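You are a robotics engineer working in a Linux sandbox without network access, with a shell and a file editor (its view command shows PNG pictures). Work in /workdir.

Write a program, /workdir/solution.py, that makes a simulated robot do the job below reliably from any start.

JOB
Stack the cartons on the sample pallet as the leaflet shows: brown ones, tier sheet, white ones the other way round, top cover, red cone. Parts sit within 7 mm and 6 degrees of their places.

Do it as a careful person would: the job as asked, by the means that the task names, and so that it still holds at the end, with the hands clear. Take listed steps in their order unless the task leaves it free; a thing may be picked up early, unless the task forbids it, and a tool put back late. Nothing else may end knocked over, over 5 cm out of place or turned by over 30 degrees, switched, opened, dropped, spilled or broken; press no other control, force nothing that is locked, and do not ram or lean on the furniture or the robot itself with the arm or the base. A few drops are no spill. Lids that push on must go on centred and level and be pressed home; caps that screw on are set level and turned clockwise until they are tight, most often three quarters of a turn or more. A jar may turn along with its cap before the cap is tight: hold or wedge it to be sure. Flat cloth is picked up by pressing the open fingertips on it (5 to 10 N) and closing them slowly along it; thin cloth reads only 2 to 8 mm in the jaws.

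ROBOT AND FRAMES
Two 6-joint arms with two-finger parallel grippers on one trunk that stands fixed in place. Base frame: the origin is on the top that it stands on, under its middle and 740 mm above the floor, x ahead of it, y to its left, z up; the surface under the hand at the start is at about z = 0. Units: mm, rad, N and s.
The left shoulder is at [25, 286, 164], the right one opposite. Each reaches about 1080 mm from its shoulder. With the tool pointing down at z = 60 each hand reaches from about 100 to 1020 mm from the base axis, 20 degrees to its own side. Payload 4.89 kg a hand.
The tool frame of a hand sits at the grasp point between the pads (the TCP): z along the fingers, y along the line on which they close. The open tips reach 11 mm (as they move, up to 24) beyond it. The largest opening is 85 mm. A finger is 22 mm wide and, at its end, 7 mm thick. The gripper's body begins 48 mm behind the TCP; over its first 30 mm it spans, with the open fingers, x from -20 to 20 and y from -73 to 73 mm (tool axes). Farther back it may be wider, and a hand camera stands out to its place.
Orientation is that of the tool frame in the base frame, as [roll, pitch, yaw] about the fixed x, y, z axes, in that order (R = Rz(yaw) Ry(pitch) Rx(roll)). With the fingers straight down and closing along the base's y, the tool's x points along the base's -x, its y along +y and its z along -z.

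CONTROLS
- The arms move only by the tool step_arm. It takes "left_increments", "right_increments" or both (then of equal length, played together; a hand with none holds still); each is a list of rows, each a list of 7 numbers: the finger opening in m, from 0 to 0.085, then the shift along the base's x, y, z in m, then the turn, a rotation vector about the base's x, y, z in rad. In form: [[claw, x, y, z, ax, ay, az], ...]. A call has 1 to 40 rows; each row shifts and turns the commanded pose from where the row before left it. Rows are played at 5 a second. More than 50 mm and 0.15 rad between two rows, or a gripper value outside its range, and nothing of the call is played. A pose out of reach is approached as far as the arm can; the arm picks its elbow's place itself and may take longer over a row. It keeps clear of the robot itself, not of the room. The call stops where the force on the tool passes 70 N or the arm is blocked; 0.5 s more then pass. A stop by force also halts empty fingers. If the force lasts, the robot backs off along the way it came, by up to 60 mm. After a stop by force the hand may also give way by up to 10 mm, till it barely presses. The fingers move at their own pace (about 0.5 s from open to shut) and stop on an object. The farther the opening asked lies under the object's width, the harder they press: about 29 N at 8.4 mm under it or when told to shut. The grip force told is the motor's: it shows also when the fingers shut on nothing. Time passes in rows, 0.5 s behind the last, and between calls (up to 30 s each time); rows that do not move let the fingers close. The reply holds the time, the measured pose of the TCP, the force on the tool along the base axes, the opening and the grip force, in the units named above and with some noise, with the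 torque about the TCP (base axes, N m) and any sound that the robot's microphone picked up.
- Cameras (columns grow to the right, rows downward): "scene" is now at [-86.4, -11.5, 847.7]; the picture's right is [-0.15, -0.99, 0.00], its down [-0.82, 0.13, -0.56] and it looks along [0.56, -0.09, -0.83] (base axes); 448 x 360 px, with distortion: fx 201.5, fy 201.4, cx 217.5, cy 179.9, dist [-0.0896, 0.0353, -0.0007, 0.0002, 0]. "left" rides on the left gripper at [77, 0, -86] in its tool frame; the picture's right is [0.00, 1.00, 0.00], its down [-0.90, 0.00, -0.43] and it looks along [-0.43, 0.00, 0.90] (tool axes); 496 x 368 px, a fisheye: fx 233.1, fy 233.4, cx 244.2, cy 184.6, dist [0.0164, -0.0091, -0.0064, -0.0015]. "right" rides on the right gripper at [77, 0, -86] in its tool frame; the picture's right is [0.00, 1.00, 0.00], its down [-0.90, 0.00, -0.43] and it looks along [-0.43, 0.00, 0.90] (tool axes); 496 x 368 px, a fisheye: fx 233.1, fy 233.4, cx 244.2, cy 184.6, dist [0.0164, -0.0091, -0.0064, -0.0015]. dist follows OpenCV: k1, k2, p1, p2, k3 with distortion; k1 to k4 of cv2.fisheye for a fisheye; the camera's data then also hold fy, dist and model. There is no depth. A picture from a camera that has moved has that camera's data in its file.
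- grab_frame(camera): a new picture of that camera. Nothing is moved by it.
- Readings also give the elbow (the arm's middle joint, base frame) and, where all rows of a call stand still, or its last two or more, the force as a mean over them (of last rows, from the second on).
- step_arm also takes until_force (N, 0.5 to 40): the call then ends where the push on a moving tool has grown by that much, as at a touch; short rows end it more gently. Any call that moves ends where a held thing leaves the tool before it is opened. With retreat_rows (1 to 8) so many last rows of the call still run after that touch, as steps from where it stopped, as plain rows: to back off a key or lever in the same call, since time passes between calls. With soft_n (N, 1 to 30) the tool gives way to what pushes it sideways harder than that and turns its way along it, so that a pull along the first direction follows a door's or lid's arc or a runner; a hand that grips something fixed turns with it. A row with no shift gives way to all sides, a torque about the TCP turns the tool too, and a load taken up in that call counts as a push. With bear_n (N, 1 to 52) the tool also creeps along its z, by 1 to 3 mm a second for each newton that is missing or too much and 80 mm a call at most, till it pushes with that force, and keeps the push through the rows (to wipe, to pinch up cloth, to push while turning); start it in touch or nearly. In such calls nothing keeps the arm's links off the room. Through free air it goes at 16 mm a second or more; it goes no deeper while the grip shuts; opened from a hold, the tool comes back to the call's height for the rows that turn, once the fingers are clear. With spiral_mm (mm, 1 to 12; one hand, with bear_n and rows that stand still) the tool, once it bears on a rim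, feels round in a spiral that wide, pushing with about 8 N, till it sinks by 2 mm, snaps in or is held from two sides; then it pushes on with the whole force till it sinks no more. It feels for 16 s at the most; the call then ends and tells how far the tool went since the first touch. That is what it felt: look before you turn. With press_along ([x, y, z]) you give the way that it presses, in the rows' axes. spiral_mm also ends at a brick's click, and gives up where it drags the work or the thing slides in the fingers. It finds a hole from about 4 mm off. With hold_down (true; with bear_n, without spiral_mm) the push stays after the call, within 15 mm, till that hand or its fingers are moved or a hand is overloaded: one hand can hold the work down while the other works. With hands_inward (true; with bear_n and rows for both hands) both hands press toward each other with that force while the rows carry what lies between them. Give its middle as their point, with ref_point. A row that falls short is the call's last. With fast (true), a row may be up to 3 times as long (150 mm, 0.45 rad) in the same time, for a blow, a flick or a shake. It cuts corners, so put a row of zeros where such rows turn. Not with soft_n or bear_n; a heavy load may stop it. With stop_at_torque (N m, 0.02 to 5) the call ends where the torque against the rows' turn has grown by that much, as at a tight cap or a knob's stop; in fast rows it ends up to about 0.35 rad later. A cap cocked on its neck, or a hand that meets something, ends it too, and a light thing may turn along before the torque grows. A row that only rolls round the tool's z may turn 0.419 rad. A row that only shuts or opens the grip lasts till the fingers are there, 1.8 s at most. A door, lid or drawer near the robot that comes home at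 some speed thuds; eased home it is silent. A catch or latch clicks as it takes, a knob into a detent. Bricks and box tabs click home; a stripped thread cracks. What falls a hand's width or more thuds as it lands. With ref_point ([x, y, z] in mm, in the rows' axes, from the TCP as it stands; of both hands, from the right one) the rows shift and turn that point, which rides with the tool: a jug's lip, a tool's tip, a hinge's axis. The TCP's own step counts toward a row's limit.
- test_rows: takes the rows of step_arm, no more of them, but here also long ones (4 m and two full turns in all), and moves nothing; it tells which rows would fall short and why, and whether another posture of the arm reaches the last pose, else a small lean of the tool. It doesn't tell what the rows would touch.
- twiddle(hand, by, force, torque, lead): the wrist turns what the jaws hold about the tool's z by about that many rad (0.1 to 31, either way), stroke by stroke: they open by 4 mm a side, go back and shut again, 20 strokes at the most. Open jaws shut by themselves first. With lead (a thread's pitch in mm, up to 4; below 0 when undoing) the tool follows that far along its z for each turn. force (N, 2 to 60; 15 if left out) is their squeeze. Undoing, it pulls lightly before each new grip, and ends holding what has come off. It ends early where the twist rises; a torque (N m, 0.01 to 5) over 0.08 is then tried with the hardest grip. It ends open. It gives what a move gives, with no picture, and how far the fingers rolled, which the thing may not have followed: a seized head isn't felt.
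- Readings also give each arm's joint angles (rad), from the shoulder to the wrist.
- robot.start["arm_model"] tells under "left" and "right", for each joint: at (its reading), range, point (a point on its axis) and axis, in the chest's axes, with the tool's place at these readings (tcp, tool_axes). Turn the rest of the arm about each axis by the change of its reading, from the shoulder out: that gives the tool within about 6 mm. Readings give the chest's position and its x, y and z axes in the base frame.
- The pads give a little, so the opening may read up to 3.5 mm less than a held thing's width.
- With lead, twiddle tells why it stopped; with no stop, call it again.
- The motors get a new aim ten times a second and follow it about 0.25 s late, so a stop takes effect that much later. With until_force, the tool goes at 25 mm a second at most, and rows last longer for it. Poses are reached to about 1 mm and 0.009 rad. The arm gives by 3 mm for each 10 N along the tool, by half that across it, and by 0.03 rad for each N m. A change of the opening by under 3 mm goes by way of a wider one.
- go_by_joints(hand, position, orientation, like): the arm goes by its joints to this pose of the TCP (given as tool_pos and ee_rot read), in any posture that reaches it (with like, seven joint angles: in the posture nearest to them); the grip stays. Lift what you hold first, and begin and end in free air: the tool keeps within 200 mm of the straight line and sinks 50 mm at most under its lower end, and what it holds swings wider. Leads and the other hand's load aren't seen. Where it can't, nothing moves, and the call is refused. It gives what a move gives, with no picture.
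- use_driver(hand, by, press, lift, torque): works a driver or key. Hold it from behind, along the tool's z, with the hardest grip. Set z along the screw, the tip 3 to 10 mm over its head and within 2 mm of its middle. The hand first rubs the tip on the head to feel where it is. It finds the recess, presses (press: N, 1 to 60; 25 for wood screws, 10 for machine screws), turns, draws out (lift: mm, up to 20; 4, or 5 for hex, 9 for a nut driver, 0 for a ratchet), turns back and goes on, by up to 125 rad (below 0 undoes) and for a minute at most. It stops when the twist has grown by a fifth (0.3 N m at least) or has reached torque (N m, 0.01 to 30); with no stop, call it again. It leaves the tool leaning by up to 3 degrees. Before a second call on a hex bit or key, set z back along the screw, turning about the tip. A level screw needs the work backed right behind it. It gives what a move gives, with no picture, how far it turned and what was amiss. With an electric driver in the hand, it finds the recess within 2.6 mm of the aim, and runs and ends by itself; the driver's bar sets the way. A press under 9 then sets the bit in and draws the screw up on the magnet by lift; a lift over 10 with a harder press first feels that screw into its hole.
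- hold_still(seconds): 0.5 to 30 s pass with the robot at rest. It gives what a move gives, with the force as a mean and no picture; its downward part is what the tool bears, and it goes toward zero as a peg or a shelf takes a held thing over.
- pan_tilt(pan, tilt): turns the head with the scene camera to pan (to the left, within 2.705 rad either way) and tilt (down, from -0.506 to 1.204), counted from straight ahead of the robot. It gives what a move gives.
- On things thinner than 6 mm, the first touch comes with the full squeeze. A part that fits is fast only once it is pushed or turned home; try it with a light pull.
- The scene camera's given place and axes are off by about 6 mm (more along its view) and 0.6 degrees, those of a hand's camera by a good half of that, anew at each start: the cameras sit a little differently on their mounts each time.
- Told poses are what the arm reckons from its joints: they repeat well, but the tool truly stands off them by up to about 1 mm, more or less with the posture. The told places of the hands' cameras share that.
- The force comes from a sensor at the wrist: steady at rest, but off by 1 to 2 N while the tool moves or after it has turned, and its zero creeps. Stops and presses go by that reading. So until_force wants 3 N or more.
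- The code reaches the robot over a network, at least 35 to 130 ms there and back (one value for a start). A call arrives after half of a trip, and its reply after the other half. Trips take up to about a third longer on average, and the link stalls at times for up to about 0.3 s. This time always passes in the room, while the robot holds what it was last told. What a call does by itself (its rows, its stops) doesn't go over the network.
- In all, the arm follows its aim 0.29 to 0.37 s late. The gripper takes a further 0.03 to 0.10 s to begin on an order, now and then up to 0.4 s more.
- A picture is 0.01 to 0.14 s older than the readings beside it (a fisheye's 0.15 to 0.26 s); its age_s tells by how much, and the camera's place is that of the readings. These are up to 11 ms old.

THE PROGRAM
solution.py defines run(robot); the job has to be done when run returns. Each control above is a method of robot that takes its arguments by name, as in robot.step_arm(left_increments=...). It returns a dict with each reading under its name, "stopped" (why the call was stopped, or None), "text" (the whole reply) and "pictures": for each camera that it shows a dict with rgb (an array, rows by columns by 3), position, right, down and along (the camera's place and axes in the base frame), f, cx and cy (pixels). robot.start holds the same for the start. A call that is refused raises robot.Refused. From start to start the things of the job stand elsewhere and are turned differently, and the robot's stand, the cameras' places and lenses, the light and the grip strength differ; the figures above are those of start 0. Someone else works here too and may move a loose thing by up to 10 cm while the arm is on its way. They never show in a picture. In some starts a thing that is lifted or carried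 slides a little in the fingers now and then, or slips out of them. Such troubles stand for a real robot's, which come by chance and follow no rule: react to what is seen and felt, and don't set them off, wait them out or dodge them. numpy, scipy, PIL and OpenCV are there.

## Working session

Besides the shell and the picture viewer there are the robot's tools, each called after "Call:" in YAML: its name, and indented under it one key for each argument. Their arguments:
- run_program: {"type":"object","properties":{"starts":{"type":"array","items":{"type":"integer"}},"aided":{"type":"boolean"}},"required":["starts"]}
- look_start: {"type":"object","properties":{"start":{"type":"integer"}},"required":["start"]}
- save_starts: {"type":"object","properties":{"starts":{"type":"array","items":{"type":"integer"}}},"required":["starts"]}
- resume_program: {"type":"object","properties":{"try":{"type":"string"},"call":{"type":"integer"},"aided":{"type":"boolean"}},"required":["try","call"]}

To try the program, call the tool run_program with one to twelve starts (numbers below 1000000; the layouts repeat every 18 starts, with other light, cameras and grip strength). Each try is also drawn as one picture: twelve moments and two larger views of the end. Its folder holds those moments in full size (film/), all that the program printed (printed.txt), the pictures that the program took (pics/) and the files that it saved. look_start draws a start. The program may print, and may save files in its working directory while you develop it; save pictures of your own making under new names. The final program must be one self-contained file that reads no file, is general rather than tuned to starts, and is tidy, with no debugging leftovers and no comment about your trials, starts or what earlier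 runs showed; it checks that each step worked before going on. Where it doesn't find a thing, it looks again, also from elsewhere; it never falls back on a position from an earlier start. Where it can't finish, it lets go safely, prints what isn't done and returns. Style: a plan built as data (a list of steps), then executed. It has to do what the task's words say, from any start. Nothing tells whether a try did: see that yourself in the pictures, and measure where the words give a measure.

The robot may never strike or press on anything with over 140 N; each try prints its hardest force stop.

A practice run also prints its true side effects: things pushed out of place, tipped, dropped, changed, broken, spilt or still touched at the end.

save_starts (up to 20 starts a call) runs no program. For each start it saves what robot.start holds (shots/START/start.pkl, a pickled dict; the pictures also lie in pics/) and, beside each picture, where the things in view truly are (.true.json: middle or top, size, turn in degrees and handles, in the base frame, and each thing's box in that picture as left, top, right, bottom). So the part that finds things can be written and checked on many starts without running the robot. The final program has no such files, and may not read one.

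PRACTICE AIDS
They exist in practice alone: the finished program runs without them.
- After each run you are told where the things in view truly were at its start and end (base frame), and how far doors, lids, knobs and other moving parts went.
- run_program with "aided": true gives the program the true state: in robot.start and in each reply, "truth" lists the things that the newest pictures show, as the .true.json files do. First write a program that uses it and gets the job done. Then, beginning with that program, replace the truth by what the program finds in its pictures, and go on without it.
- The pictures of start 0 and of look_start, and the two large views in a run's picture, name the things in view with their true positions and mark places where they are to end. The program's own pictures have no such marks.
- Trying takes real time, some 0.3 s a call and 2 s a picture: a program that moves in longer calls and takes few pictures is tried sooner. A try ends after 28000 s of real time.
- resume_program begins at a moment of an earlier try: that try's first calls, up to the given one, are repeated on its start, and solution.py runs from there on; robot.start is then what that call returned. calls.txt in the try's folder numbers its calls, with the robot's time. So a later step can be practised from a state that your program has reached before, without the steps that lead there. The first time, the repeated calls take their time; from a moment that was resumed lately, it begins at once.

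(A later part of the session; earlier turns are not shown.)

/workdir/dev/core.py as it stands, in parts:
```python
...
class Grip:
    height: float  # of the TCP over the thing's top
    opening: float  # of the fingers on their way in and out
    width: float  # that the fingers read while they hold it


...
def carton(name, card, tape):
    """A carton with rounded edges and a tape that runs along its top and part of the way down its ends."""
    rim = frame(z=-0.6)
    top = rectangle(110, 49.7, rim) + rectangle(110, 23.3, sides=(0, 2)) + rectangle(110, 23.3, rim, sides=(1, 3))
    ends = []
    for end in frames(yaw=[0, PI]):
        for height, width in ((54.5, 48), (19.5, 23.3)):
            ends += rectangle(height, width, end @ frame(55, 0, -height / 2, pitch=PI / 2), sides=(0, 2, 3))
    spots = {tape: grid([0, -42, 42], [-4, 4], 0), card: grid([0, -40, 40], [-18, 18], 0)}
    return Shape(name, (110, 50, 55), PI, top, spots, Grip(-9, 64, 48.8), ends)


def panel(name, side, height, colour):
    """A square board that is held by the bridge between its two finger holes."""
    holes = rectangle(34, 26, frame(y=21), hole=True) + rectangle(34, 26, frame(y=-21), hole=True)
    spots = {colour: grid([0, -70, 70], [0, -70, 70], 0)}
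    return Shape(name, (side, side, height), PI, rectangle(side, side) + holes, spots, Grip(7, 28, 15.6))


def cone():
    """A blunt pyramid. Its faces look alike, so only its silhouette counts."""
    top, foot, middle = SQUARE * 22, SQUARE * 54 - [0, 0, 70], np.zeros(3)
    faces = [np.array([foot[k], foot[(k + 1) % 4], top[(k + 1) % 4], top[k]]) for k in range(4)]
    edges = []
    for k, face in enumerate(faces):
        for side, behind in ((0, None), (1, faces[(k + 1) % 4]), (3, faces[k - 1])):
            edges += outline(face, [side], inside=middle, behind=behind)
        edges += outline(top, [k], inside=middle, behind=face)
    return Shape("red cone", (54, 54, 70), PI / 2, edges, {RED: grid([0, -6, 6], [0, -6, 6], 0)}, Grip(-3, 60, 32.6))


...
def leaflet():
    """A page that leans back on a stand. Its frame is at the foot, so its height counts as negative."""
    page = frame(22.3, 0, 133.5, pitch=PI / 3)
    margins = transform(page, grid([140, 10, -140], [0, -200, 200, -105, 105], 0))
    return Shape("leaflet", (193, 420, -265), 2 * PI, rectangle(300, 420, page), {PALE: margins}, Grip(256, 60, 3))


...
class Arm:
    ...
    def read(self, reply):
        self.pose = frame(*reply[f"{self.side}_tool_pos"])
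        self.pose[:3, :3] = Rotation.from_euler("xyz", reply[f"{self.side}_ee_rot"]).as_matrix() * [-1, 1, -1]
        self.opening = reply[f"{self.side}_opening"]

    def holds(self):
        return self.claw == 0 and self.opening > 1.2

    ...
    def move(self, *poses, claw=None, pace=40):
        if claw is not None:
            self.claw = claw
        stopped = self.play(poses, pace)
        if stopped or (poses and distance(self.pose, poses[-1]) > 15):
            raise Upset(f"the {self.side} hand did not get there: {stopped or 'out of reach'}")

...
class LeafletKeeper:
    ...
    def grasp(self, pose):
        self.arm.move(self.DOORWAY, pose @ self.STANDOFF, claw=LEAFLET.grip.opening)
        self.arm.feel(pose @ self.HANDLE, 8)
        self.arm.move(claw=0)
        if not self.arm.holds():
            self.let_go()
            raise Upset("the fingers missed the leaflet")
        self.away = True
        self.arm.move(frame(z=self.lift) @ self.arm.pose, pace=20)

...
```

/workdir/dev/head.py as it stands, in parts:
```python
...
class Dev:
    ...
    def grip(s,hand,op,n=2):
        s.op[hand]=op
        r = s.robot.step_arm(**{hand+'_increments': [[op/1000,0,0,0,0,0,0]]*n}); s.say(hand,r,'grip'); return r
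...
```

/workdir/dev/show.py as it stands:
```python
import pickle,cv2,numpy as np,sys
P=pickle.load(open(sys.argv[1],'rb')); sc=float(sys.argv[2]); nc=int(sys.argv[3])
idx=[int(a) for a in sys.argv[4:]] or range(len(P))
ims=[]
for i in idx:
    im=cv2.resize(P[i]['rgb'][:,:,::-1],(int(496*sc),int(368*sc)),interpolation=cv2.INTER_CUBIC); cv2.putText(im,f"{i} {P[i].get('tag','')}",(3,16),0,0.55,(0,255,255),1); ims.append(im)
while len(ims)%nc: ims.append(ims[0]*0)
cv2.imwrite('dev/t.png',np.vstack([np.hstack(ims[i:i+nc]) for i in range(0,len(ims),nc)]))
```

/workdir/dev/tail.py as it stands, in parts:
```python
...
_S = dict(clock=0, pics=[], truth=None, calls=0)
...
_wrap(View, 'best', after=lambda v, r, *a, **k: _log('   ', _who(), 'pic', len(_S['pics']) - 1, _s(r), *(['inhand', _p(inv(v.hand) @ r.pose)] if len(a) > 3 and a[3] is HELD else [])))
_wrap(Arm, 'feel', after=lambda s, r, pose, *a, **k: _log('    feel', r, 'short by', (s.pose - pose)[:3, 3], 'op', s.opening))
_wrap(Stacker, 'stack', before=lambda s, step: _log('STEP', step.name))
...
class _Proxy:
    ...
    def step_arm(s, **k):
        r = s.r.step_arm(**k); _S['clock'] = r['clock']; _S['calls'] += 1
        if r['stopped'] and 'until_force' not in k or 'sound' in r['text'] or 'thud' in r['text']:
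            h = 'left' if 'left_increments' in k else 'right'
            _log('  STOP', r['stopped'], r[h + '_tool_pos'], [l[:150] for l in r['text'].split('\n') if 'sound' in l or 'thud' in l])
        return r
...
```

View /workdir/dev/t.png

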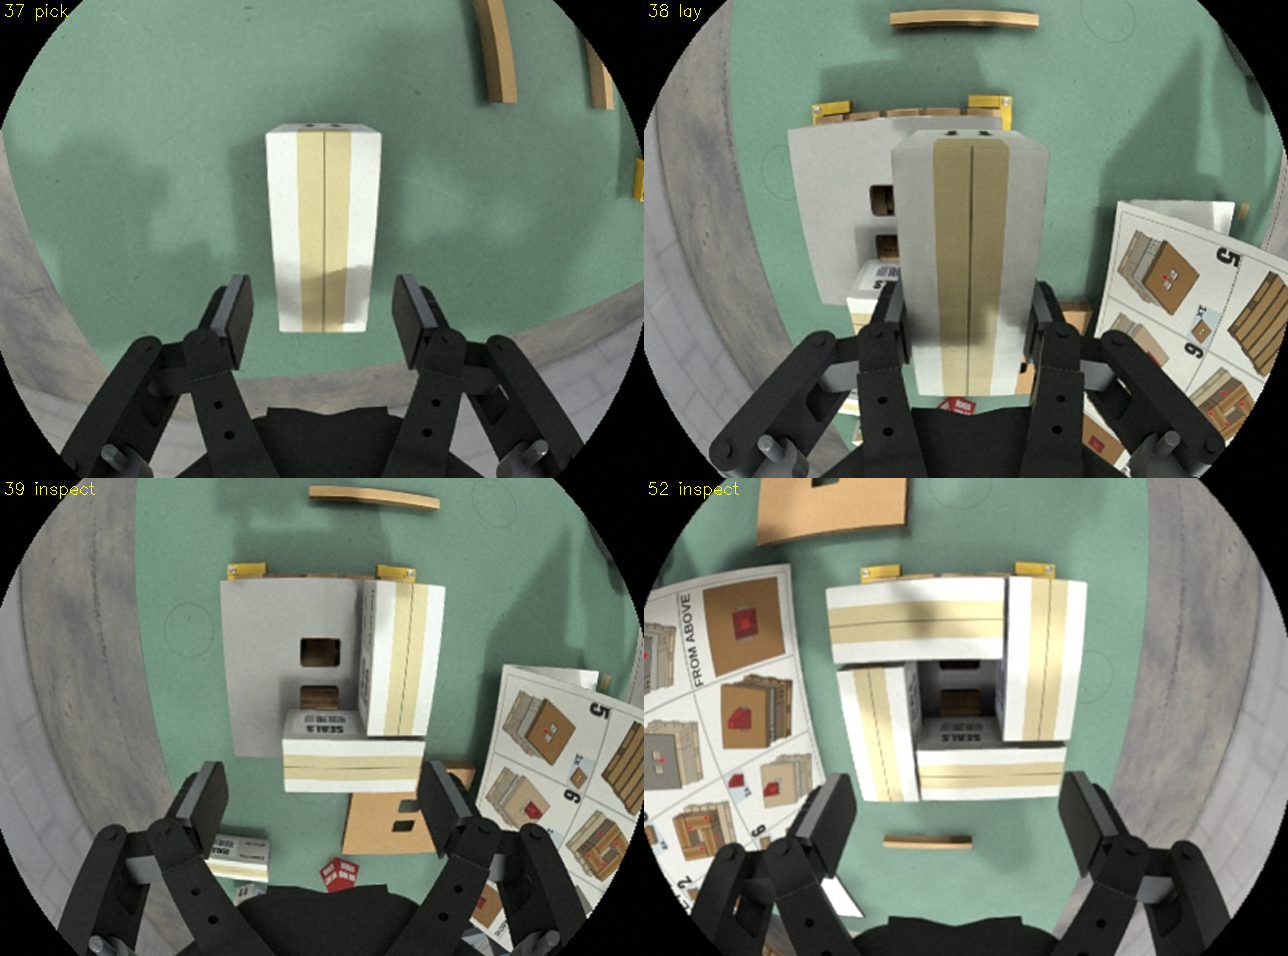

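```bash
cd /workdir && python - <<'E'
s=open('dev/core.py').read()
def rep(a,b,n=1):
    global s
    assert s.count(a)==n,(a,s.count(a)); s=s.replace(a,b)
rep('''    width: float  # that the fingers read while they hold it
''','''    width: float  # of the thing between the pads
    closing: float  # the opening asked for to hold it; jaws that are told to shut would squash a carton
''')
rep('Grip(-9, 64, 48.8)','Grip(-9, 64, 50, 45.5)')
rep('Grip(7, 28, 15.6)','Grip(7, 28, 16, 10)')
rep('Grip(-3, 60, 32.6)','Grip(-3, 60, 33, 26)')
rep('Grip(256, 60, 3)','Grip(256, 60, 3, 0)')
rep('return self.claw == 0 and self.opening > 1.2','return self.opening > self.claw + 1.5')
rep('''        arm.move(claw=0)
        if abs(arm.opening - shape.grip.width) > 4:''','''        arm.move(claw=shape.grip.closing)
        if not arm.holds() or abs(arm.opening - shape.grip.width) > 4:''')
open('dev/core.py','w').write(s)
s=open('dev/tail.py').read()
rep("_S['calls'] += 1\n        if r['stopped']","_S['calls'] += 1; _S['r'] = r\n        if r['stopped']")
rep("'op', s.opening))","'op', s.opening, 'grip', _S['r'][s.side + '_gripper_force'], 'F', _S['r'][s.side + '_contact_force'], _S['r'][s.side + '_torque']))")
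open('dev/tail.py','w').write(s)
E
cat dev/core.py dev/tail.py > solution.py; grep -v -e loose -e inspect runs/014_start54/log.txt | cut -c1-200 | grep -B3 -A6 PRINT; grep loose runs/014_start5[45]/log.txt | awk '{for(i=1;i<=NF;i++) if($i=="sup" && $(i+1)<0.9) print}' | cut -c1-200
```

```text
  78.8 c38     pick pic 11 brown carton [656.4  74.7  55.    2.5  -0.   -0. ] sup 0.89 ev 47 ERR [-0.6 -0.3 -0.5 -0.5] tilt 0
  82.9 c40     feel False short by [ 0.1 -0.  -0. ] op 64.4
  87.1 c42   STOP stopped in row 6 (left hand): the held thing left the tool; the commanded pose is now the measured one [668.7, 75.1, 130.3] []
  87.1 c42 PRINT brown carton 2: the left hand did not get there: stopped in row 6 (left hand): the held thing left the tool; the commanded pose is now the measured one
 101.5 c48   done x..........
 101.5 c48 STEP brown carton 2
 101.5 c48   chose left brown carton [656.4  73.6  55.    2.6  -0.    0. ] sup 0.98 ev 56 ERR [-0.6 -0.4 -0.5 -0.4] tilt 0
 106.0 c51     pick pic 14 brown carton [656.6  73.6  55.    2.5   0.   -0. ] sup 0.89 ev 47 ERR [-0.4 -0.4 -0.5 -0.5] tilt 0
 107.7 c53     pick pic 15 brown carton [656.6  74.   55.    2.6   0.   -0. ] sup 0.93 ev 51 ERR [-0.4  0.  -0.5 -0.4] tilt 0
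 111.8 c55     feel False short by [0.2 0.8 0.3] op 64.4
--
 388.8 c202   chose left white carton [596.1 300.6  55.   29.7   0.    0. ] sup 0.99 ev 57 ERR [-0.9 -0.4 -0.5 -0.3] tilt 0
 394.8 c205     pick pic 49 white carton [596.4 300.3  55.   29.6   0.   -0. ] sup 0.96 ev 54 ERR [-0.6 -0.7 -0.5 -0.4] tilt 0
 396.5 c207     pick pic 50 white carton [596.4 300.3  55.   29.6   0.   -0. ] sup 0.00 ev -inf ERR [ -7.6 -66.7  -0.5   0.6] tilt 0
 396.5 c207 PRINT white carton 4: the white carton is not where it was
 408.9 c213   done xxxxxxxx...
 408.9 c213 STEP white carton 4
 408.9 c213   chose left white carton [604.1 366.4  55.   29.1   0.   -0. ] sup 0.95 ev 52 ERR [ 0.1 -0.6 -0.5  0.1] tilt 0
 415.2 c216     pick pic 53 white carton [603.8 366.2  55.   29.1   0.   -0. ] sup 0.96 ev 54 ERR [-0.2 -0.8 -0.5  0.1] tilt 0
 416.9 c218     pick pic 54 white carton [604.  366.6  55.   29.    0.   -0. ] sup 0.93 ev 51 ERR [ 0.  -0.4 -0.5  0. ] tilt 0
 421.1 c220     feel False short by [-0.3 -0.3  0.5] op 64.0
--
 491.7 c261     lay pic 63 red cone [ 519.3 -200.8  247.7    2.     0.6    4.2] sup 0.67 ev 12 ERR [-3.3 -0.6  1.8  2. ] tilt 0 inhand [-0.1 -0.7  2.9  2.1  0.9  4. ]
 495.4 c263     feel True short by [ 0.3 -0.3 12.1] op 31.9
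 499.9 c267   done xxxxxxxxxxx
 507.1 c270 PRINT Not done: []
runs/014_start54/log.txt:  90.6 c45   loose top cover [391.8  39.7  23.   81.1  -0.   -0. ] sup 0.88 ev 38 ERR [-0.2 -0.3 -0.5  0.1] tilt 0
runs/014_start54/log.txt: 178.5 c86   loose top cover [391.8  39.7  23.   81.1  -0.   -0. ] sup 0.88 ev 38 ERR [-0.2 -0.3 -0.5  0.1] tilt 0
runs/014_start54/log.txt: 400.7 c210   loose top cover [391.8  39.7  23.   81.1  -0.   -0. ] sup 0.88 ev 38 ERR [-0.2 -0.3 -0.5  0.1] tilt 0
```

Call:
run_program:
  starts: [55,56,57,58,59,60]
  aided: true

```text
start 55: the program crashed; ended at 379 s after 214 calls; force stops 0; side effects: none; picture: runs/015_start55/film.png
truly, at the start (base frame, mm): pourer carton middle [667.0, -325.0, 28.0], turned 0.0 degrees; pourer carton middle [663.0, 9.0, 28.0], turned -175.0 degrees; pourer carton middle [636.0, -405.0, 28.0], turned -176.0 degrees; pourer carton middle [665.0, 96.0, 28.0], turned -173.0 degrees; seal carton middle [651.0, 184.0, 28.0], turned 177.0 degrees; seal carton middle [673.0, -137.0, 28.0], turned 95.0 degrees; seal carton middle [630.0, 358.0, 28.0], turned 124.0 degrees; seal carton middle [592.0, -565.0, 28.0], turned 170.0 degrees; small tier sheet middle [465.0, -385.0, 20.0], turned 90.0 degrees; top cover middle [385.0, 85.0, 12.0], turned 87.0 degrees; warning cone middle [475.0, 241.0, 35.0], turned -122.0 degrees; sample pallet middle [520.0, -150.0, 18.0], turned 90.0 degrees; leaflet middle [228.0, -238.0, 133.0], turned 88.0 degrees
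truly, at the end (base frame, mm): pourer carton middle [545.0, -66.0, 64.0], turned -30.0 degrees; pourer carton middle [436.0, -292.0, 25.0], turned -174.0 degrees; pourer carton middle [493.0, -182.0, 64.0], turned -33.0 degrees; pourer carton middle [388.0, -105.0, 25.0], turned 86.0 degrees; seal carton middle [651.0, 184.0, 28.0], turned 177.0 degrees; seal carton middle [501.0, -99.0, 64.0], turned -31.0 degrees; seal carton middle [630.0, 358.0, 28.0], turned 124.0 degrees; seal carton middle [499.0, -88.0, 119.0], turned 174.0 degrees; small tier sheet middle [336.0, -117.0, 43.0], turned 125.0 degrees; top cover middle [385.0, 85.0, 12.0], turned 87.0 degrees; warning cone middle [475.0, 241.0, 35.0], turned -122.0 degrees; leaflet middle [144.0, -195.0, 133.0], turned 97.0 degrees; sample pallet middle [520.0, -150.0, 18.0], turned 90.0 degrees
te carton 2: the left hand did not get there: out of reach
362 white carton 2: the left hand did not get there: out of reach
362 white carton 2: the left hand did not get there: out of reach
364 white carton 2: the left hand did not get there: out of reach
364 white carton 2: the left hand did not get there: out of reach
366 white carton 2: the left hand did not get there: out of reach
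366 white carton 2: the left hand did not get there: out of reach
367 white carton 2: the left hand did not get there: out of reach
368 white carton 2: the left hand did not get there: out of reach
369 white carton 2: the left hand did not get there: out of reach
370 white carton 2: the left hand did not get there: out of reach
371 white carton 2: the left hand did not get there: out of reach
372 white carton 2: the left hand did not get there: out of reach
373 white carton 2: the left hand did not get there: out of reach
374 white carton 2: the left hand did not get there: out of reach
375 white carton 2: the left hand did not get there: out of reach
376 white carton 2: the left hand did not get there: out of reach
377 white carton 2: the left hand did not get there: out of reach
378 white carton 2: the left hand did not get there: out of reach
Traceback (most recent call last):
  File "solution.py", line 841, in run
    try: _run(_Proxy(robot))
         ~~~~^^^^^^^^^^^^^^^
  File "solution.py", line 784, in run
    Stacker(robot, plan).execute()
    ~~~~~~~~~~~~~~~~~~~~~~~~~~~~^^
  File "solution.py", line 777, in execute
    self.free_hand()
    ~~~~~~~~~~~~~~^^
  File "solution.py", line 743, in free_hand
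    self.leaflet.set_back()
    ~~~~~~~~~~~~~~~~~~~~~^^
  File "solution.py", line 510, in set_back
    self.grasp(self.find())
               ~~~~~~~~~^^
  File "solution.py", line 472, in find
    seen = self.arm.look(lookout, claw=85).best(LEAFLET, poses, 5)
           ~~~~~~~~~~~~~^^^^^^^^^^^^^^^^^^
  File "solution.py", line 813, in g
    r = f(self, *a, **k)
  File "solution.py", line 448, in look
    self.move(*poses, **options)
    ~~~~~~~~~^^^^^^^^^^^^^^^^^^^
  File "solution.py", line 438, in move
    raise Upset(f"the {self.side} hand did not get there: {stopped or 'out of reach'}")
<run_path>.Upset: the left hand did not get there: out of reach

start 56: the program ran to its end; ended at 449 s after 244 calls; force stops 0; side effects: none; picture: runs/015_start56/film.png
truly, at the start (base frame, mm): pourer carton middle [660.0, -304.0, 28.0], turned -5.0 degrees; pourer carton middle [682.0, -15.0, 28.0], turned 79.0 degrees; pourer carton middle [647.0, -414.0, 28.0], turned 105.0 degrees; pourer carton middle [640.0, 91.0, 28.0], turned -174.0 degrees; seal carton middle [632.0, 190.0, 28.0], turned -177.0 degrees; seal carton middle [508.0, -577.0, 28.0], turned 137.0 degrees; seal carton middle [444.0, 342.0, 28.0], turned 25.0 degrees; seal carton middle [626.0, -610.0, 28.0], turned 80.0 degrees; small tier sheet middle [465.0, -385.0, 20.0], turned 90.0 degrees; top cover middle [465.0, 85.0, 12.0], turned 90.0 degrees; warning cone middle [452.0, 230.0, 35.0], turned 13.0 degrees; sample pallet middle [520.0, -150.0, 18.0], turned 90.0 degrees
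truly, at the end (base frame, mm): pourer carton middle [493.0, -208.0, 64.0], turned -180.0 degrees; pourer carton middle [463.0, -123.0, 64.0], turned 90.0 degrees; seal carton middle [547.0, -207.0, 123.0], turned 180.0 degrees; seal carton middle [494.0, -93.0, 123.0], turned -180.0 degrees; seal carton middle [464.0, -177.0, 123.0], turned -90.0 degrees; small tier sheet middle [521.0, -150.0, 93.0], turned 90.0 degrees; top cover middle [520.0, -149.0, 142.0], turned 90.0 degrees; warning cone middle [520.0, -151.0, 188.0], turned 0.0 degrees
449 Not done: []

start 57: the program ran to its end; ended at 575 s after 322 calls; force stops 0; side effects: none; picture: runs/015_start57/film.png
truly, at the start (base frame, mm): pourer carton middle [685.0, -240.0, 28.0], turned -48.0 degrees; pourer carton middle [643.0, 29.0, 28.0], turned -13.0 degrees; pourer carton middle [637.0, -376.0, 28.0], turned 150.0 degrees; pourer carton middle [606.0, 127.0, 28.0], turned 8.0 degrees; seal carton middle [631.0, 344.0, 28.0], turned 175.0 degrees; seal carton middle [664.0, -500.0, 28.0], turned -168.0 degrees; seal carton middle [652.0, 241.0, 28.0], turned -175.0 degrees; seal carton middle [602.0, -647.0, 28.0], turned 28.0 degrees; small tier sheet middle [465.0, -385.0, 20.0], turned 90.0 degrees; top cover middle [357.0, 115.0, 12.0], turned 180.0 degrees; warning cone middle [423.0, 290.0, 35.0], turned -151.0 degrees; sample pallet middle [520.0, -150.0, 18.0], turned 90.0 degrees; leaflet middle [243.0, -233.0, 133.0], turned 89.0 degrees
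truly, at the end (base frame, mm): pourer carton middle [493.0, -207.0, 64.0], turned 0.0 degrees; pourer carton middle [464.0, -124.0, 64.0], turned -90.0 degrees; seal carton middle [493.0, -95.0, 123.0], turned 180.0 degrees; seal carton middle [547.0, -207.0, 123.0], turned -180.0 degrees; seal carton middle [462.0, -179.0, 123.0], turned 90.0 degrees; small tier sheet middle [519.0, -152.0, 93.0], turned 90.0 degrees; top cover middle [521.0, -149.0, 142.0], turned -90.0 degrees; warning cone middle [520.0, -150.0, 188.0], turned 180.0 degrees; leaflet middle [246.0, -232.0, 133.0], turned 90.0 degrees
29 brown carton 1: the views of the pallet disagree
56 brown carton 1: the views of the pallet disagree
84 brown carton 1: the views of the pallet disagree
132 brown carton 1: the brown carton is not where it was
428 white carton 3: the left hand did not get there: stopped in row 12 (left hand): the held thing left the tool; 
538 red cone: the left hand did not get there: stopped in row 6 (left hand): the held thing left the tool; the com
575 Not done: []

start 58: the program ran to its end; ended at 529 s after 291 calls; force stops 0; side effects: none; picture: runs/015_start58/film.png
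truly, at the start (base frame, mm): pourer carton middle [687.0, -218.0, 28.0], turned 74.0 degrees; pourer carton middle [681.0, -49.0, 28.0], turned 116.0 degrees; pourer carton middle [666.0, -409.0, 28.0], turned -148.0 degrees; pourer carton middle [612.0, 105.0, 28.0], turned -126.0 degrees; seal carton middle [625.0, 300.0, 28.0], turned 160.0 degrees; seal carton middle [499.0, -620.0, 28.0], turned -2.0 degrees; seal carton middle [352.0, 295.0, 28.0], turned -84.0 degrees; seal carton middle [627.0, -544.0, 28.0], turned 63.0 degrees; small tier sheet middle [465.0, -385.0, 20.0], turned 90.0 degrees; top cover middle [426.0, 92.0, 12.0], turned 11.0 degrees; warning cone middle [484.0, 304.0, 35.0], turned 102.0 degrees; sample pallet middle [520.0, -150.0, 18.0], turned 90.0 degrees
truly, at the end (base frame, mm): pourer carton middle [492.0, -207.0, 64.0], turned -180.0 degrees; pourer carton middle [464.0, -123.0, 64.0], turned 90.0 degrees; seal carton middle [547.0, -207.0, 123.0], turned -180.0 degrees; seal carton middle [463.0, -176.0, 123.0], turned 90.0 degrees; seal carton middle [493.0, -92.0, 123.0], turned 0.0 degrees; small tier sheet middle [519.0, -149.0, 93.0], turned 90.0 degrees; top cover middle [520.0, -150.0, 142.0], turned 90.0 degrees; warning cone middle [519.0, -148.0, 188.0], turned 90.0 degrees
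164 brown carton 3: the right hand did not get there: stopped in row 6 (right hand): the held thing left the tool;
227 brown carton 4: the right hand did not get there: stopped in row 10 (right hand): the held thing left the tool
393 white carton 3: the left hand did not get there: stopped in row 9 (left hand): the held thing left the tool; t
529 Not done: []

start 59: the program ran to its end; ended at 1689 s after 940 calls; force stops 0; side effects: none; picture: runs/015_start59/film.png
truly, at the start (base frame, mm): pourer carton middle [675.0, -309.0, 28.0], turned -178.0 degrees; pourer carton middle [632.0, 17.0, 28.0], turned 24.0 degrees; pourer carton middle [669.0, -397.0, 28.0], turned -180.0 degrees; pourer carton middle [691.0, -166.0, 28.0], turned 78.0 degrees; seal carton middle [628.0, 130.0, 28.0], turned -176.0 degrees; seal carton middle [671.0, -486.0, 28.0], turned 168.0 degrees; seal carton middle [631.0, 257.0, 28.0], turned -151.0 degrees; seal carton middle [573.0, -595.0, 28.0], turned 1.0 degrees; small tier sheet middle [465.0, -385.0, 20.0], turned 90.0 degrees; top cover middle [438.0, 76.0, 12.0], turned 93.0 degrees; warning cone middle [501.0, 219.0, 35.0], turned 158.0 degrees; sample pallet middle [520.0, -150.0, 18.0], turned 90.0 degrees; leaflet middle [211.0, -92.0, 133.0], turned 87.0 degrees
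truly, at the end (base frame, mm): pourer carton middle [493.0, -207.0, 64.0], turned 0.0 degrees; pourer carton middle [463.0, -123.0, 64.0], turned 90.0 degrees; seal carton middle [493.0, -94.0, 123.0], turned 180.0 degrees; seal carton middle [463.0, -177.0, 123.0], turned -90.0 degrees; seal carton middle [576.0, -123.0, 123.0], turned 90.0 degrees; small tier sheet middle [520.0, -150.0, 93.0], turned 90.0 degrees; top cover middle [520.0, -150.0, 142.0], turned 90.0 degrees; warning cone middle [491.0, -149.0, 188.0], turned 179.0 degrees
478 red cone: the red cone is not where it was
601 red cone: no red cone is to be seen
654 red cone: the red cone is not where it was
777 red cone: no red cone is to be seen
828 red cone: the red cone is not where it was
848 red cone: the red cone is not where it was
970 red cone: no red cone is to be seen
1022 red cone: the red cone is not where it was
1145 red cone: no red cone is to be seen
1180 red cone: the red cone is not where it was
1199 red cone: the red cone is not where it was
1219 red cone: the red cone is not where it was
1341 red cone: no red cone is to be seen
1393 red cone: the red cone is not where it was
1413 red cone: the red cone is not where it was
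1537 red cone: no red cone is to be seen
1662 red cone: no red cone is to be seen
1689 Not done: ['red cone']

start 60: the program ran to its end; ended at 461 s after 244 calls; force stops 0; side effects: none; picture: runs/015_start60/film.png
truly, at the start (base frame, mm): pourer carton middle [696.0, -129.0, 28.0], turned 0.0 degrees; pourer carton middle [663.0, 23.0, 28.0], turned 179.0 degrees; pourer carton middle [669.0, -325.0, 28.0], turned -164.0 degrees; pourer carton middle [678.0, 100.0, 28.0], turned -6.0 degrees; seal carton middle [656.0, 200.0, 28.0], turned 17.0 degrees; seal carton middle [517.0, -582.0, 28.0], turned 16.0 degrees; seal carton middle [652.0, 343.0, 28.0], turned -74.0 degrees; seal carton middle [654.0, -547.0, 28.0], turned 162.0 degrees; small tier sheet middle [465.0, -385.0, 20.0], turned 90.0 degrees; top cover middle [436.0, 130.0, 12.0], turned 133.0 degrees; warning cone middle [534.0, 342.0, 35.0], turned 149.0 degrees; sample pallet middle [520.0, -150.0, 18.0], turned 90.0 degrees; leaflet middle [247.0, -252.0, 133.0], turned 86.0 degrees
truly, at the end (base frame, mm): pourer carton middle [493.0, -207.0, 64.0], turned -180.0 degrees; pourer carton middle [463.0, -123.0, 64.0], turned -90.0 degrees; seal carton middle [546.0, -208.0, 123.0], turned 0.0 degrees; seal carton middle [464.0, -177.0, 123.0], turned 90.0 degrees; seal carton middle [494.0, -93.0, 123.0], turned 180.0 degrees; small tier sheet middle [520.0, -150.0, 93.0], turned 90.0 degrees; top cover middle [520.0, -149.0, 142.0], turned 90.0 degrees; warning cone middle [520.0, -150.0, 188.0], turned -180.0 degrees; leaflet middle [248.0, -251.0, 133.0], turned 87.0 degrees
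461 Not done: []
```

```bash
cd /workdir; grep -v -e loose -e inspect runs/015_start55/log.txt | cut -c1-220 | grep -A32 -m1 "STEP white carton 2"; grep -e feel runs/015_start55/log.txt | head -14| cut -c1-170; echo; grep -v -e loose runs/015_start59/log.txt | cut -c1-200 | grep -A22 -m1 "STEP red"
```

```text
 307.3 c163 STEP white carton 2
 317.9 c167     feel True short by [-0.8 -0.1 47.2] op 2.8 grip 31.0 F [-0.2, -0.9, -3.0] [0.16, 0.14, 0.07]
 326.9 c171     find pic 41 leaflet [ 174.3 -201.     0.     1.7    0.     0. ] sup 0.85 ev 19 ERR [ 1.3 -1.  -0.5 -0.3] tilt 0
 326.9 c171 PRINT white carton 2: the leaflet is not back in its place
 328.7 c173     find pic 42 leaflet [ 168.8 -199.1    0.     2.7    0.     0. ] sup 0.84 ev 18 ERR [ 0.8 -0.1 -0.5 -0.3] tilt 0
 338.0 c175     feel True short by [-11.5  12.   21.8] op 60.0 grip 0.1 F [0.5, -0.2, 0.6] [0.03, -0.04, 0.04]
 342.3 c178 PRINT white carton 2: the left hand did not get there: out of reach
 344.7 c179 PRINT white carton 2: the left hand did not get there: out of reach
 345.7 c180 PRINT white carton 2: the left hand did not get there: out of reach
 346.7 c181 PRINT white carton 2: the left hand did not get there: out of reach
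 347.7 c182 PRINT white carton 2: the left hand did not get there: out of reach
 348.7 c183 PRINT white carton 2: the left hand did not get there: out of reach
 349.7 c184 PRINT white carton 2: the left hand did not get there: out of reach
 350.6 c185 PRINT white carton 2: the left hand did not get there: out of reach
 351.6 c186 PRINT white carton 2: the left hand did not get there: out of reach
 352.6 c187 PRINT white carton 2: the left hand did not get there: out of reach
 353.6 c188 PRINT white carton 2: the left hand did not get there: out of reach
 354.6 c189 PRINT white carton 2: the left hand did not get there: out of reach
 355.6 c190 PRINT white carton 2: the left hand did not get there: out of reach
 356.6 c191 PRINT white carton 2: the left hand did not get there: out of reach
 357.6 c192 PRINT white carton 2: the left hand did not get there: out of reach
 358.6 c193 PRINT white carton 2: the left hand did not get there: out of reach
 359.6 c194 PRINT white carton 2: the left hand did not get there: out of reach
 360.5 c195 PRINT white carton 2: the left hand did not get there: out of reach
 361.5 c196 PRINT white carton 2: the left hand did not get there: out of reach
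 362.5 c197 PRINT white carton 2: the left hand did not get there: out of reach
 363.5 c198 PRINT white carton 2: the left hand did not get there: out of reach
 364.5 c199 PRINT white carton 2: the left hand did not get there: out of reach
 365.5 c200 PRINT white carton 2: the left hand did not get there: out of reach
 366.4 c201 PRINT white carton 2: the left hand did not get there: out of reach
 367.4 c202 PRINT white carton 2: the left hand did not get there: out of reach
 368.4 c203 PRINT white carton 2: the left hand did not get there: out of reach
 369.4 c204 PRINT white carton 2: the left hand did not get there: out of reach
  55.4 c22     feel False short by [-0.2  0.5 -0.3] op 64.5 grip 0.1 F [0.0, 0.0, -0.6] [0.01, -0.01, -0.01]
  68.1 c29     feel True short by [-0.3 -0.2 10.2] op 49.5 grip 12.8 F [0.0, -0.9, 0.9] [0.09, -0.09, 0.01]
  83.9 c40     feel False short by [0.8 0.2 0.2] op 64.0 grip 0.0 F [-0.2, -0.4, 0.3] [0.06, -0.03, -0.02]
  98.4 c47     feel True short by [-0.4 -0.1 10.8] op 49.5 grip 10.7 F [0.1, 0.2, -0.6] [-0.04, 0.02, 0.02]
 120.4 c56     feel False short by [0.4 0.4 0.3] op 60.0 grip 0.0 F [0.1, -0.1, 0.5] [0.05, 0.04, 0.0]
 169.0 c80     feel False short by [0.3 0.2 0.1] op 64.0 grip 0.1 F [0.7, 0.5, 0.1] [-0.07, 0.08, 0.01]
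 182.7 c87     feel True short by [-0.5 -0.6 10. ] op 49.2 grip 13.2 F [1.2, 1.6, 0.1] [-0.18, 0.06, 0.0]
 198.7 c98     feel False short by [0.5 0.2 0.2] op 64.0 grip 0.0 F [-0.5, 0.6, 0.3] [-0.08, -0.06, -0.01]
 213.0 c105     feel True short by [ 0.5  0.2 10.2] op 49.5 grip 10.7 F [0.2, -0.6, 0.3] [0.07, 0.09, 0.0]
 230.2 c116     feel False short by [-0.3 -0.1  0.5] op 28.0 grip 0.1 F [0.7, -0.6, -0.3] [0.1, 0.11, 0.01]
 241.6 c123     feel True short by [-0.6 -0.1 10.5] op 15.5 grip 16.9 F [0.4, 1.3, 1.5] [-0.18, 0.02, 0.03]
 257.6 c134     feel False short by [-0.7  0.5 -0.2] op 64.0 grip 0.0 F [-0.3, -0.4, 0.5] [0.07, -0.04, 0.02]
 270.4 c141     feel True short by [0.1 0.  7.1] op 49.2 grip 12.4 F [-0.1, 0.4, -0.6] [-0.04, -0.01, 0.02]
 286.6 c152     feel False short by [ 0.3 -0.2  0.1] op 64.5 grip 0.0 F [-0.4, 0.1, 0.4] [0.01, -0.05, 0.01]

 405.2 c223 STEP red cone
 405.2 c223   chose left red cone [501.  219.1  70.  -21.3  -0.    0. ] sup 0.95 ev 34 ERR [0.  0.1 0.  0.7] tilt 0
 410.2 c226     pick pic 53 red cone [501.  219.4  70.  -22.3  -0.   -0. ] sup 0.83 ev 28 ERR [-0.   0.4  0.  -0.3] tilt 0
 412.0 c228     pick pic 54 red cone [501.  219.4  70.  -22.1  -0.    0. ] sup 0.85 ev 29 ERR [-0.   0.4  0.  -0.1] tilt 0
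 416.1 c230     feel False short by [0.9 0.2 0.1] op 60.3 grip 0.0 F [-0.5, 0.3, 0.4] [-0.04, -0.06, 0.0]
 424.7 c235     lay pic 55 red cone [ 527.6 -150.8  236.8    0.2   -0.4  -17.2] sup 0.81 ev 17 ERR [17.9 -1.  -8.7  0.2] tilt 0 inhand [  7.6  -0.8  -8.1   0.1  -0.4 -16.9]
 428.8 c237     feel True short by [-0.3 -0.5  2.3] op 32.7 grip 19.2 F [0.4, 0.8, 0.5] [-0.08, 0.09, 0.03]
 433.3 c241     inspect pic 56 red cone [ 519.4 -150.1  223.    -0.1    0.     0. ] sup 0.00 ev -inf ERR [28.4 -1.1 -0.   0.9] tilt 0
 433.3 c241   done xxxxxxxxxx?
 433.3 c241 STEP red cone
 447.6 c251     find pic 60 leaflet [211.6 -90.4   0.   -2.1  -0.    0. ] sup 0.85 ev 22 ERR [-0.4  0.6 -0.5 -0.1] tilt 0
 458.3 c253     feel False short by [-0.2  0.   0.7] op 60.3 grip 0.0 F [-0.5, -0.3, 0.2] [0.03, -0.04, 0.05]
 471.9 c262   chose right red cone [537.6 -45.2  70.   91.3   0.    0. ] sup 0.55 ev 10 ERR [  46.6  103.8 -153.     2.3] tilt 0
 478.2 c265     pick pic 63 red cone [537.6 -45.2  70.   91.3   0.    0. ] sup 0.00 ev -inf ERR [  46.6  103.8 -153.     2.3] tilt 0
 478.2 c265 PRINT red cone: the red cone is not where it was
 485.9 c271     inspect pic 65 red cone [ 519.4 -150.1  223.    -0.1    0.     0. ] sup 0.00 ev -inf ERR [28.4 -1.1 -0.   0.9] tilt 0
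 485.9 c271   done xxxxxxxxxx?
 485.9 c271 STEP red cone
 503.1 c280     feel True short by [0.6 0.5 2.3] op 2.7 grip 28.8 F [0.9, 0.5, -1.2] [-0.02, 0.22, -0.06]
 511.9 c284     find pic 68 leaflet [212.7 -90.4   0.   -2.   -0.    0. ] sup 0.84 ev 22 ERR [-0.3 -0.4 -0.5 -0. ] tilt 0
 538.1 c301     find pic 75 leaflet [212.4 -90.6   0.   -2.   -0.    0. ] sup 0.86 ev 23 ERR [-0.6 -0.6 -0.5 -0. ] tilt 0
 548.9 c303     feel False short by [0.1 0.5 0.1] op 60.3 grip 0.1 F [0.1, 0.1, -0.7] [-0.06, -0.04, -0.01]
 581.9 c321     feel False short by [-0.   0.3  1.9] op 2.7 grip 28.7 F [0.7, -1.5, 1.7] [-0.04, -0.02, -0.08]
```

View /workdir/runs/015_start55/film.png

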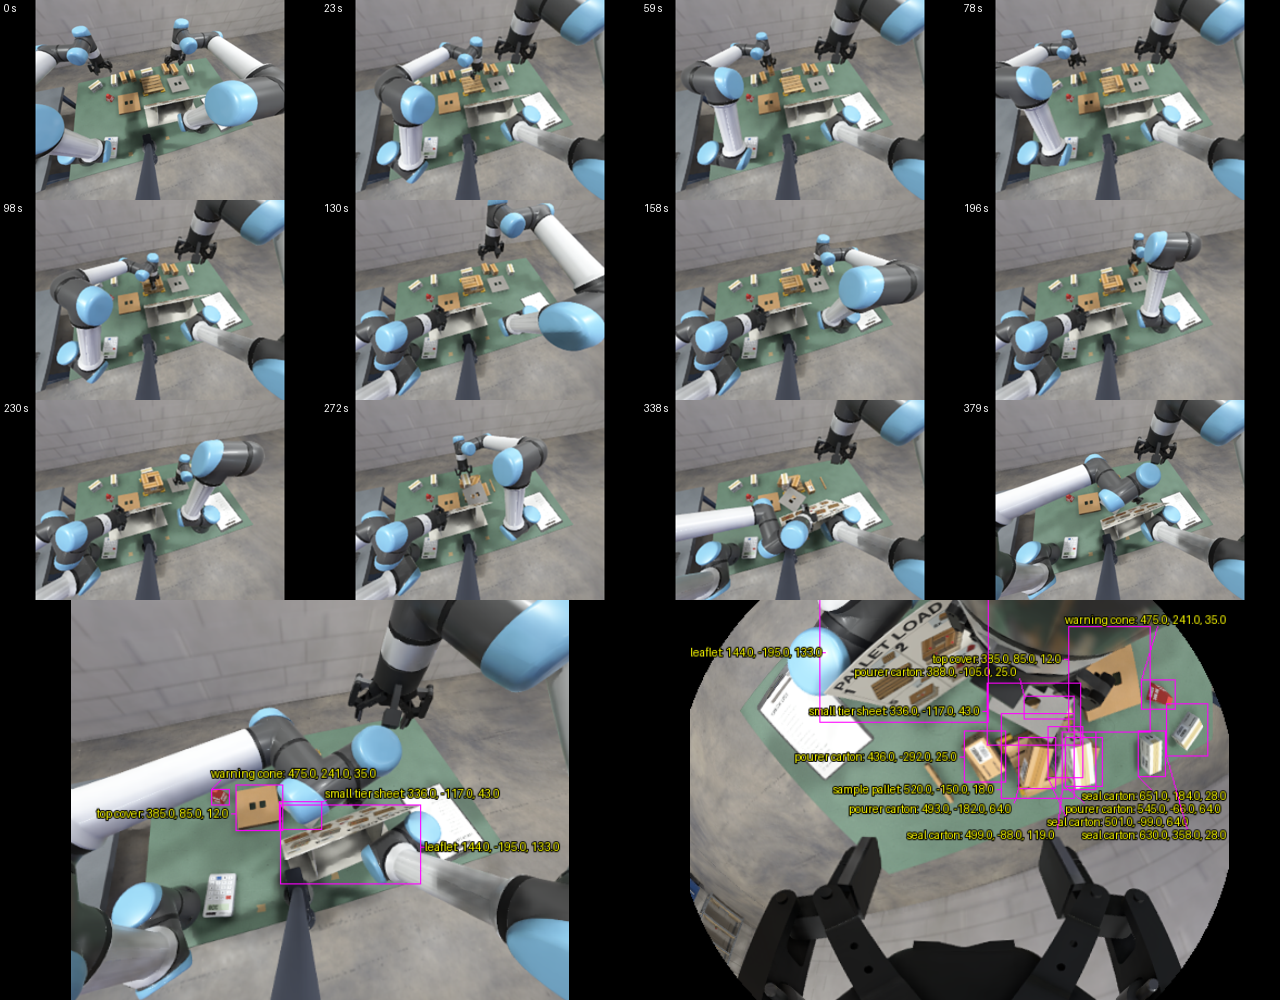

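```bash
cd /workdir && grep -v -e loose runs/015_start55/log.txt | cut -c1-220 | grep -A22 -m1 "STEP tier sheet"; python dev/show.py runs/015_start55/pics.pkl 0.9 3 31 32 33 34 35 36; sed -n 126,142p runs/015_start55/calls.txt
```

```text
 217.9 c109 STEP tier sheet
 217.9 c109   chose right tier sheet [ 464.7 -384.9   22.     0.1    0.    -0. ] sup 0.99 ev 71 ERR [-0.3  0.1  0.   0.1] tilt 0
 223.8 c112     pick pic 29 tier sheet [ 464.6 -384.8   22.     0.     0.    -0. ] sup 0.99 ev 70 ERR [-0.4  0.2  0.   0. ] tilt 0
 225.9 c114     pick pic 30 tier sheet [ 464.8 -384.9   22.     0.     0.    -0. ] sup 0.93 ev 46 ERR [-0.2  0.1  0.   0. ] tilt 0
 230.2 c116     feel False short by [-0.3 -0.1  0.5] op 28.0 grip 0.1 F [0.7, -0.6, -0.3] [0.1, 0.11, 0.01]
 237.7 c121     lay pic 31 tier sheet [ 520.6 -149.7  120.2    0.4    0.5    0.2] sup 0.75 ev 32 ERR [-0.5  0.3  1.2  0.4] tilt 1 inhand [ 0.1  0.1 -6.8  0.2  0.3  0.2]
 241.6 c123     feel True short by [-0.6 -0.1 10.5] op 15.5 grip 16.9 F [0.4, 1.3, 1.5] [-0.18, 0.02, 0.03]
 246.1 c127     inspect pic 32 tier sheet [ 519.8 -150.    95.    -0.     0.    -0. ] sup 0.96 ev 62 ERR [-0.2  0.   0.  -0. ] tilt 0
 246.1 c127   done xxxxx......
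 246.1 c127 STEP white carton 1
 246.1 c127   chose right white carton [ 672.7 -136.4   55.    95.    -0.     0. ] sup 0.98 ev 54 ERR [-0.3  0.6 -0.5 -0. ] tilt 0
 251.6 c130     pick pic 33 white carton [ 672.6 -136.3   55.    94.9   -0.     0. ] sup 0.97 ev 55 ERR [-0.4  0.7 -0.5 -0.1] tilt 0
 253.4 c132     pick pic 34 white carton [ 672.7 -136.3   55.    94.9   -0.     0. ] sup 0.81 ev 39 ERR [-0.3  0.7 -0.5 -0.1] tilt 0
 257.6 c134     feel False short by [-0.7  0.5 -0.2] op 64.0 grip 0.0 F [-0.3, -0.4, 0.5] [0.07, -0.04, 0.02]
 266.2 c139     lay pic 35 white carton [487.  -93.  158.3   0.3   0.  -20.2] sup 0.93 ev 45 ERR [0.5 0.  0.5 0.3] tilt 19 inhand [-19.3   0.1  -8.2   0.1  -0.3 -20.7]
 270.4 c141     feel True short by [0.1 0.  7.1] op 49.2 grip 12.4 F [-0.1, 0.4, -0.6] [-0.04, -0.01, 0.02]
 275.2 c145     inspect pic 36 white carton [ 491.7 -114.3  150.     7.6    0.    -0. ] sup 0.22 ev -17 ERR [ 0.7  1.7 20.5 34.6] tilt 44
 275.2 c145   done xxxxx?.....
 275.2 c145 STEP white carton 1
 275.2 c145   chose right white carton [ 592.  -565.5   55.   170.3    0.    -0. ] sup 0.99 ev 56 ERR [-0.  -0.5 -0.5  0.3] tilt 0
 280.6 c148     pick pic 37 white carton [ 592.2 -565.5   55.   170.2    0.    -0. ] sup 0.98 ev 56 ERR [ 0.2 -0.5 -0.5  0.2] tilt 0
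 282.4 c150     pick pic 38 white carton [ 592.3 -565.3   55.   170.2   -0.     0. ] sup 0.96 ev 54 ERR [ 0.3 -0.3 -0.5  0.2] tilt 0
 286.6 c152     feel False short by [ 0.3 -0.2  0.1] op 64.5 grip 0.0 F [-0.4, 0.1, 0.4] [0.01, -0.05, 0.01]
126 246.1 s step_arm
127 246.2 s grab_frame
128 247.8 s step_arm
129 251.6 s step_arm
130 251.7 s grab_frame
131 253.4 s step_arm
132 253.5 s grab_frame
133 255.0 s step_arm
134 257.6 s step_arm
135 259.0 s step_arm
136 261.0 s step_arm
137 265.1 s step_arm
138 266.2 s step_arm
139 266.4 s grab_frame
140 268.6 s step_arm
141 270.4 s step_arm
142 271.8 s step_arm
```

View /workdir/dev/t.png

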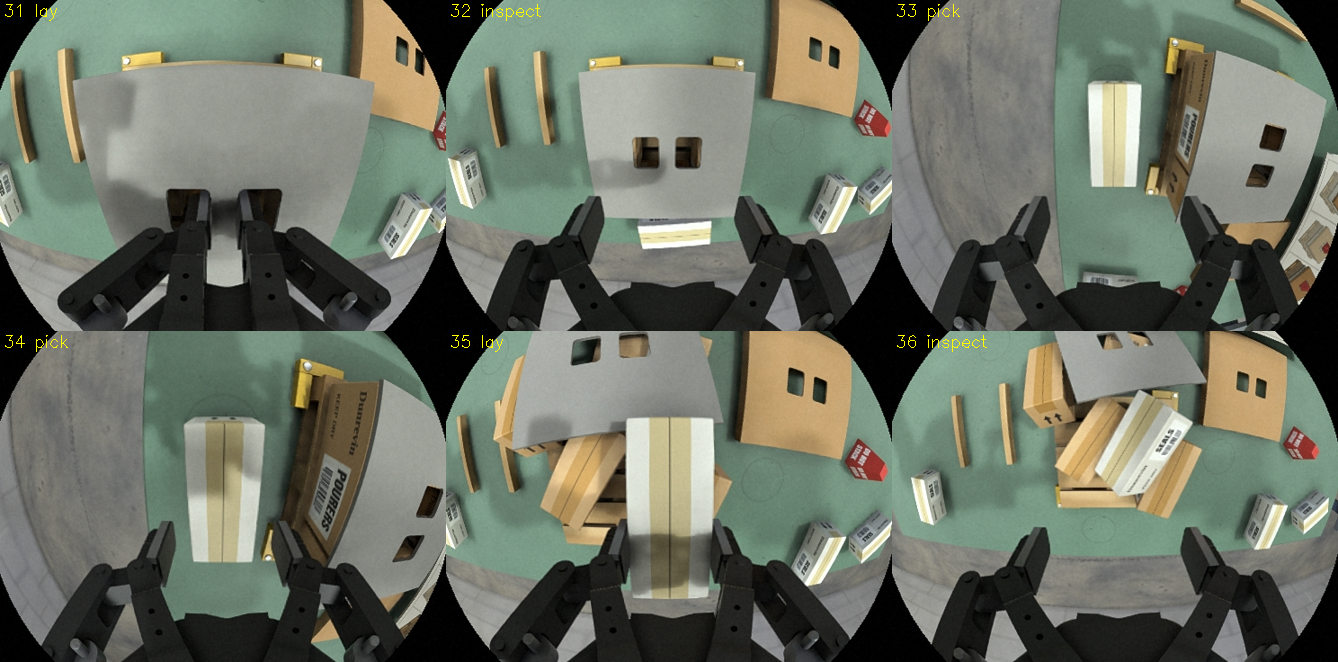

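```bash
cd /workdir && for f in runs/01[45]*/log.txt; do echo $f; grep -e inhand -e STOP $f | sed -e 's/\[[^]]*\] sup/sup/' -e 's/: the held.*one//' | awk '/STOP/{print;next} {split($0,a,"inhand"); gsub(/[][]/," ",a[2]); split(a[2],b," "); if (b[6]>2.5||b[6]<-2.5|| ($0~/carton/ && b[3]<6.5) || ($0~/sheet|cover/ && b[3]<-8)) print}' | cut -c1-170; done; grep -h "feel True" runs/015*/log.txt | grep "op 49" | sed 's/.*grip //' | awk '{print $1}' | tr '\n' ' '
```

```text
runs/014_start54/log.txt
  87.1 c42   STOP stopped in row 6 (left hand) [668.7, 75.1, 130.3] []
 233.5 c116     lay pic 30 brown carton sup 0.89 ev 40 ERR [ 0.9 -0.6  0.6 -0.3] tilt 3 inhand [-14.2  -0.9   7.2  -0.1   0.2  -4.2]
 491.7 c261     lay pic 63 red cone sup 0.67 ev 12 ERR [-3.3 -0.6  1.8  2. ] tilt 0 inhand [-0.1 -0.7  2.9  2.1  0.9  4. ]
runs/014_start55/log.txt
  62.5 c27     lay pic 8 brown carton sup 0.79 ev 51 ERR [ 0.4  0.4 -1.4  0.3] tilt 0 inhand [-12.3   0.6   6.3  -0.1   0.2   0.1]
 295.6 c155     lay pic 38 white carton sup 0.72 ev 25 ERR [ 0.5  1.2 -3.1 -0.8] tilt 0 inhand [-13.3   0.    4.7  -0.9  -0.5  -5.2]
 364.9 c192     lay pic 47 white carton sup 0.79 ev 51 ERR [ 3.2 -0.2 -6.  -0.4] tilt 0 inhand [14.6  0.5  1.5 -0.2 -0.2  0.9]
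runs/015_start55/log.txt
  92.3 c45     lay pic 12 brown carton sup 0.73 ev 37 ERR [ 1.4 -0.6  0.8 -0.1] tilt 2 inhand [-14.8   1.1   6.9  -0.1  -0.2  -3.4]
 206.8 c103     lay pic 27 brown carton sup 0.90 ev 41 ERR [ 0.1  0.3  0.7 -0.5] tilt 4 inhand [-14.    0.2   5.3  -0.1   0.1  -4.7]
 266.2 c139     lay pic 35 white carton sup 0.93 ev 45 ERR [0.5 0.  0.5 0.3] tilt 19 inhand [-19.3   0.1  -8.2   0.1  -0.3 -20.7]
runs/015_start56/log.txt
runs/015_start57/log.txt
 428.4 c229   STOP stopped in row 12 (left hand) [577.8, -20.5, 220.0] ['heard: thud']
 538.2 c298   STOP stopped in row 6 (left hand) [423.2, 289.4, 151.8] []
 560.2 c313     lay pic 83 red cone sup 0.78 ev 18 ERR [ 4.6  0.9 -8.2 -0.7] tilt 0 inhand [10.1  1.6 -5.1 -0.4 -1.2  8. ]
runs/015_start58/log.txt
 164.5 c80   STOP stopped in row 6 (right hand) [683.7, -229.0, 131.1] []
 227.0 c114   STOP stopped in row 10 (right hand) [604.5, -228.8, 162.0] ['heard: thud']
 288.4 c150     lay pic 38 tier sheet sup 0.86 ev 35 ERR [ 0.4  0.3  0.8 -0.1] tilt 1 inhand [ -0.3   0.3 -13.5  -0.    0.1  -0.4]
 393.0 c210   STOP stopped in row 9 (left hand) [583.9, 119.0, 190.1] ['heard: thud']
 513.9 c282     lay pic 67 red cone sup 0.52 ev 6 ERR [-14.3   0.1   9.    1.8] tilt 0 inhand [-2.2  0.5  9.8  1.9  0.4 20.6]
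runs/015_start59/log.txt
 424.7 c235     lay pic 55 red cone sup 0.81 ev 17 ERR [17.9 -1.  -8.7  0.2] tilt 0 inhand [  7.6  -0.8  -8.1   0.1  -0.4 -16.9]
runs/015_start60/log.txt
12.8 10.7 13.2 10.7 12.4 12.3 13.7 14.1 13.9 14.6 12.5 12.3 13.3 12.1 11.8 11.8 12.3 11.8 11.5 11.3 11.1 10.7 8.2 8.9 8.5 8.4 8.2 7.9 7.6 7.8 12.3 12.5 13.1 12.4 11.1 11.3 11.8 11.8 11.3 10.9 11.2 11.5 10.4 9.2 10.6 11.1 
```

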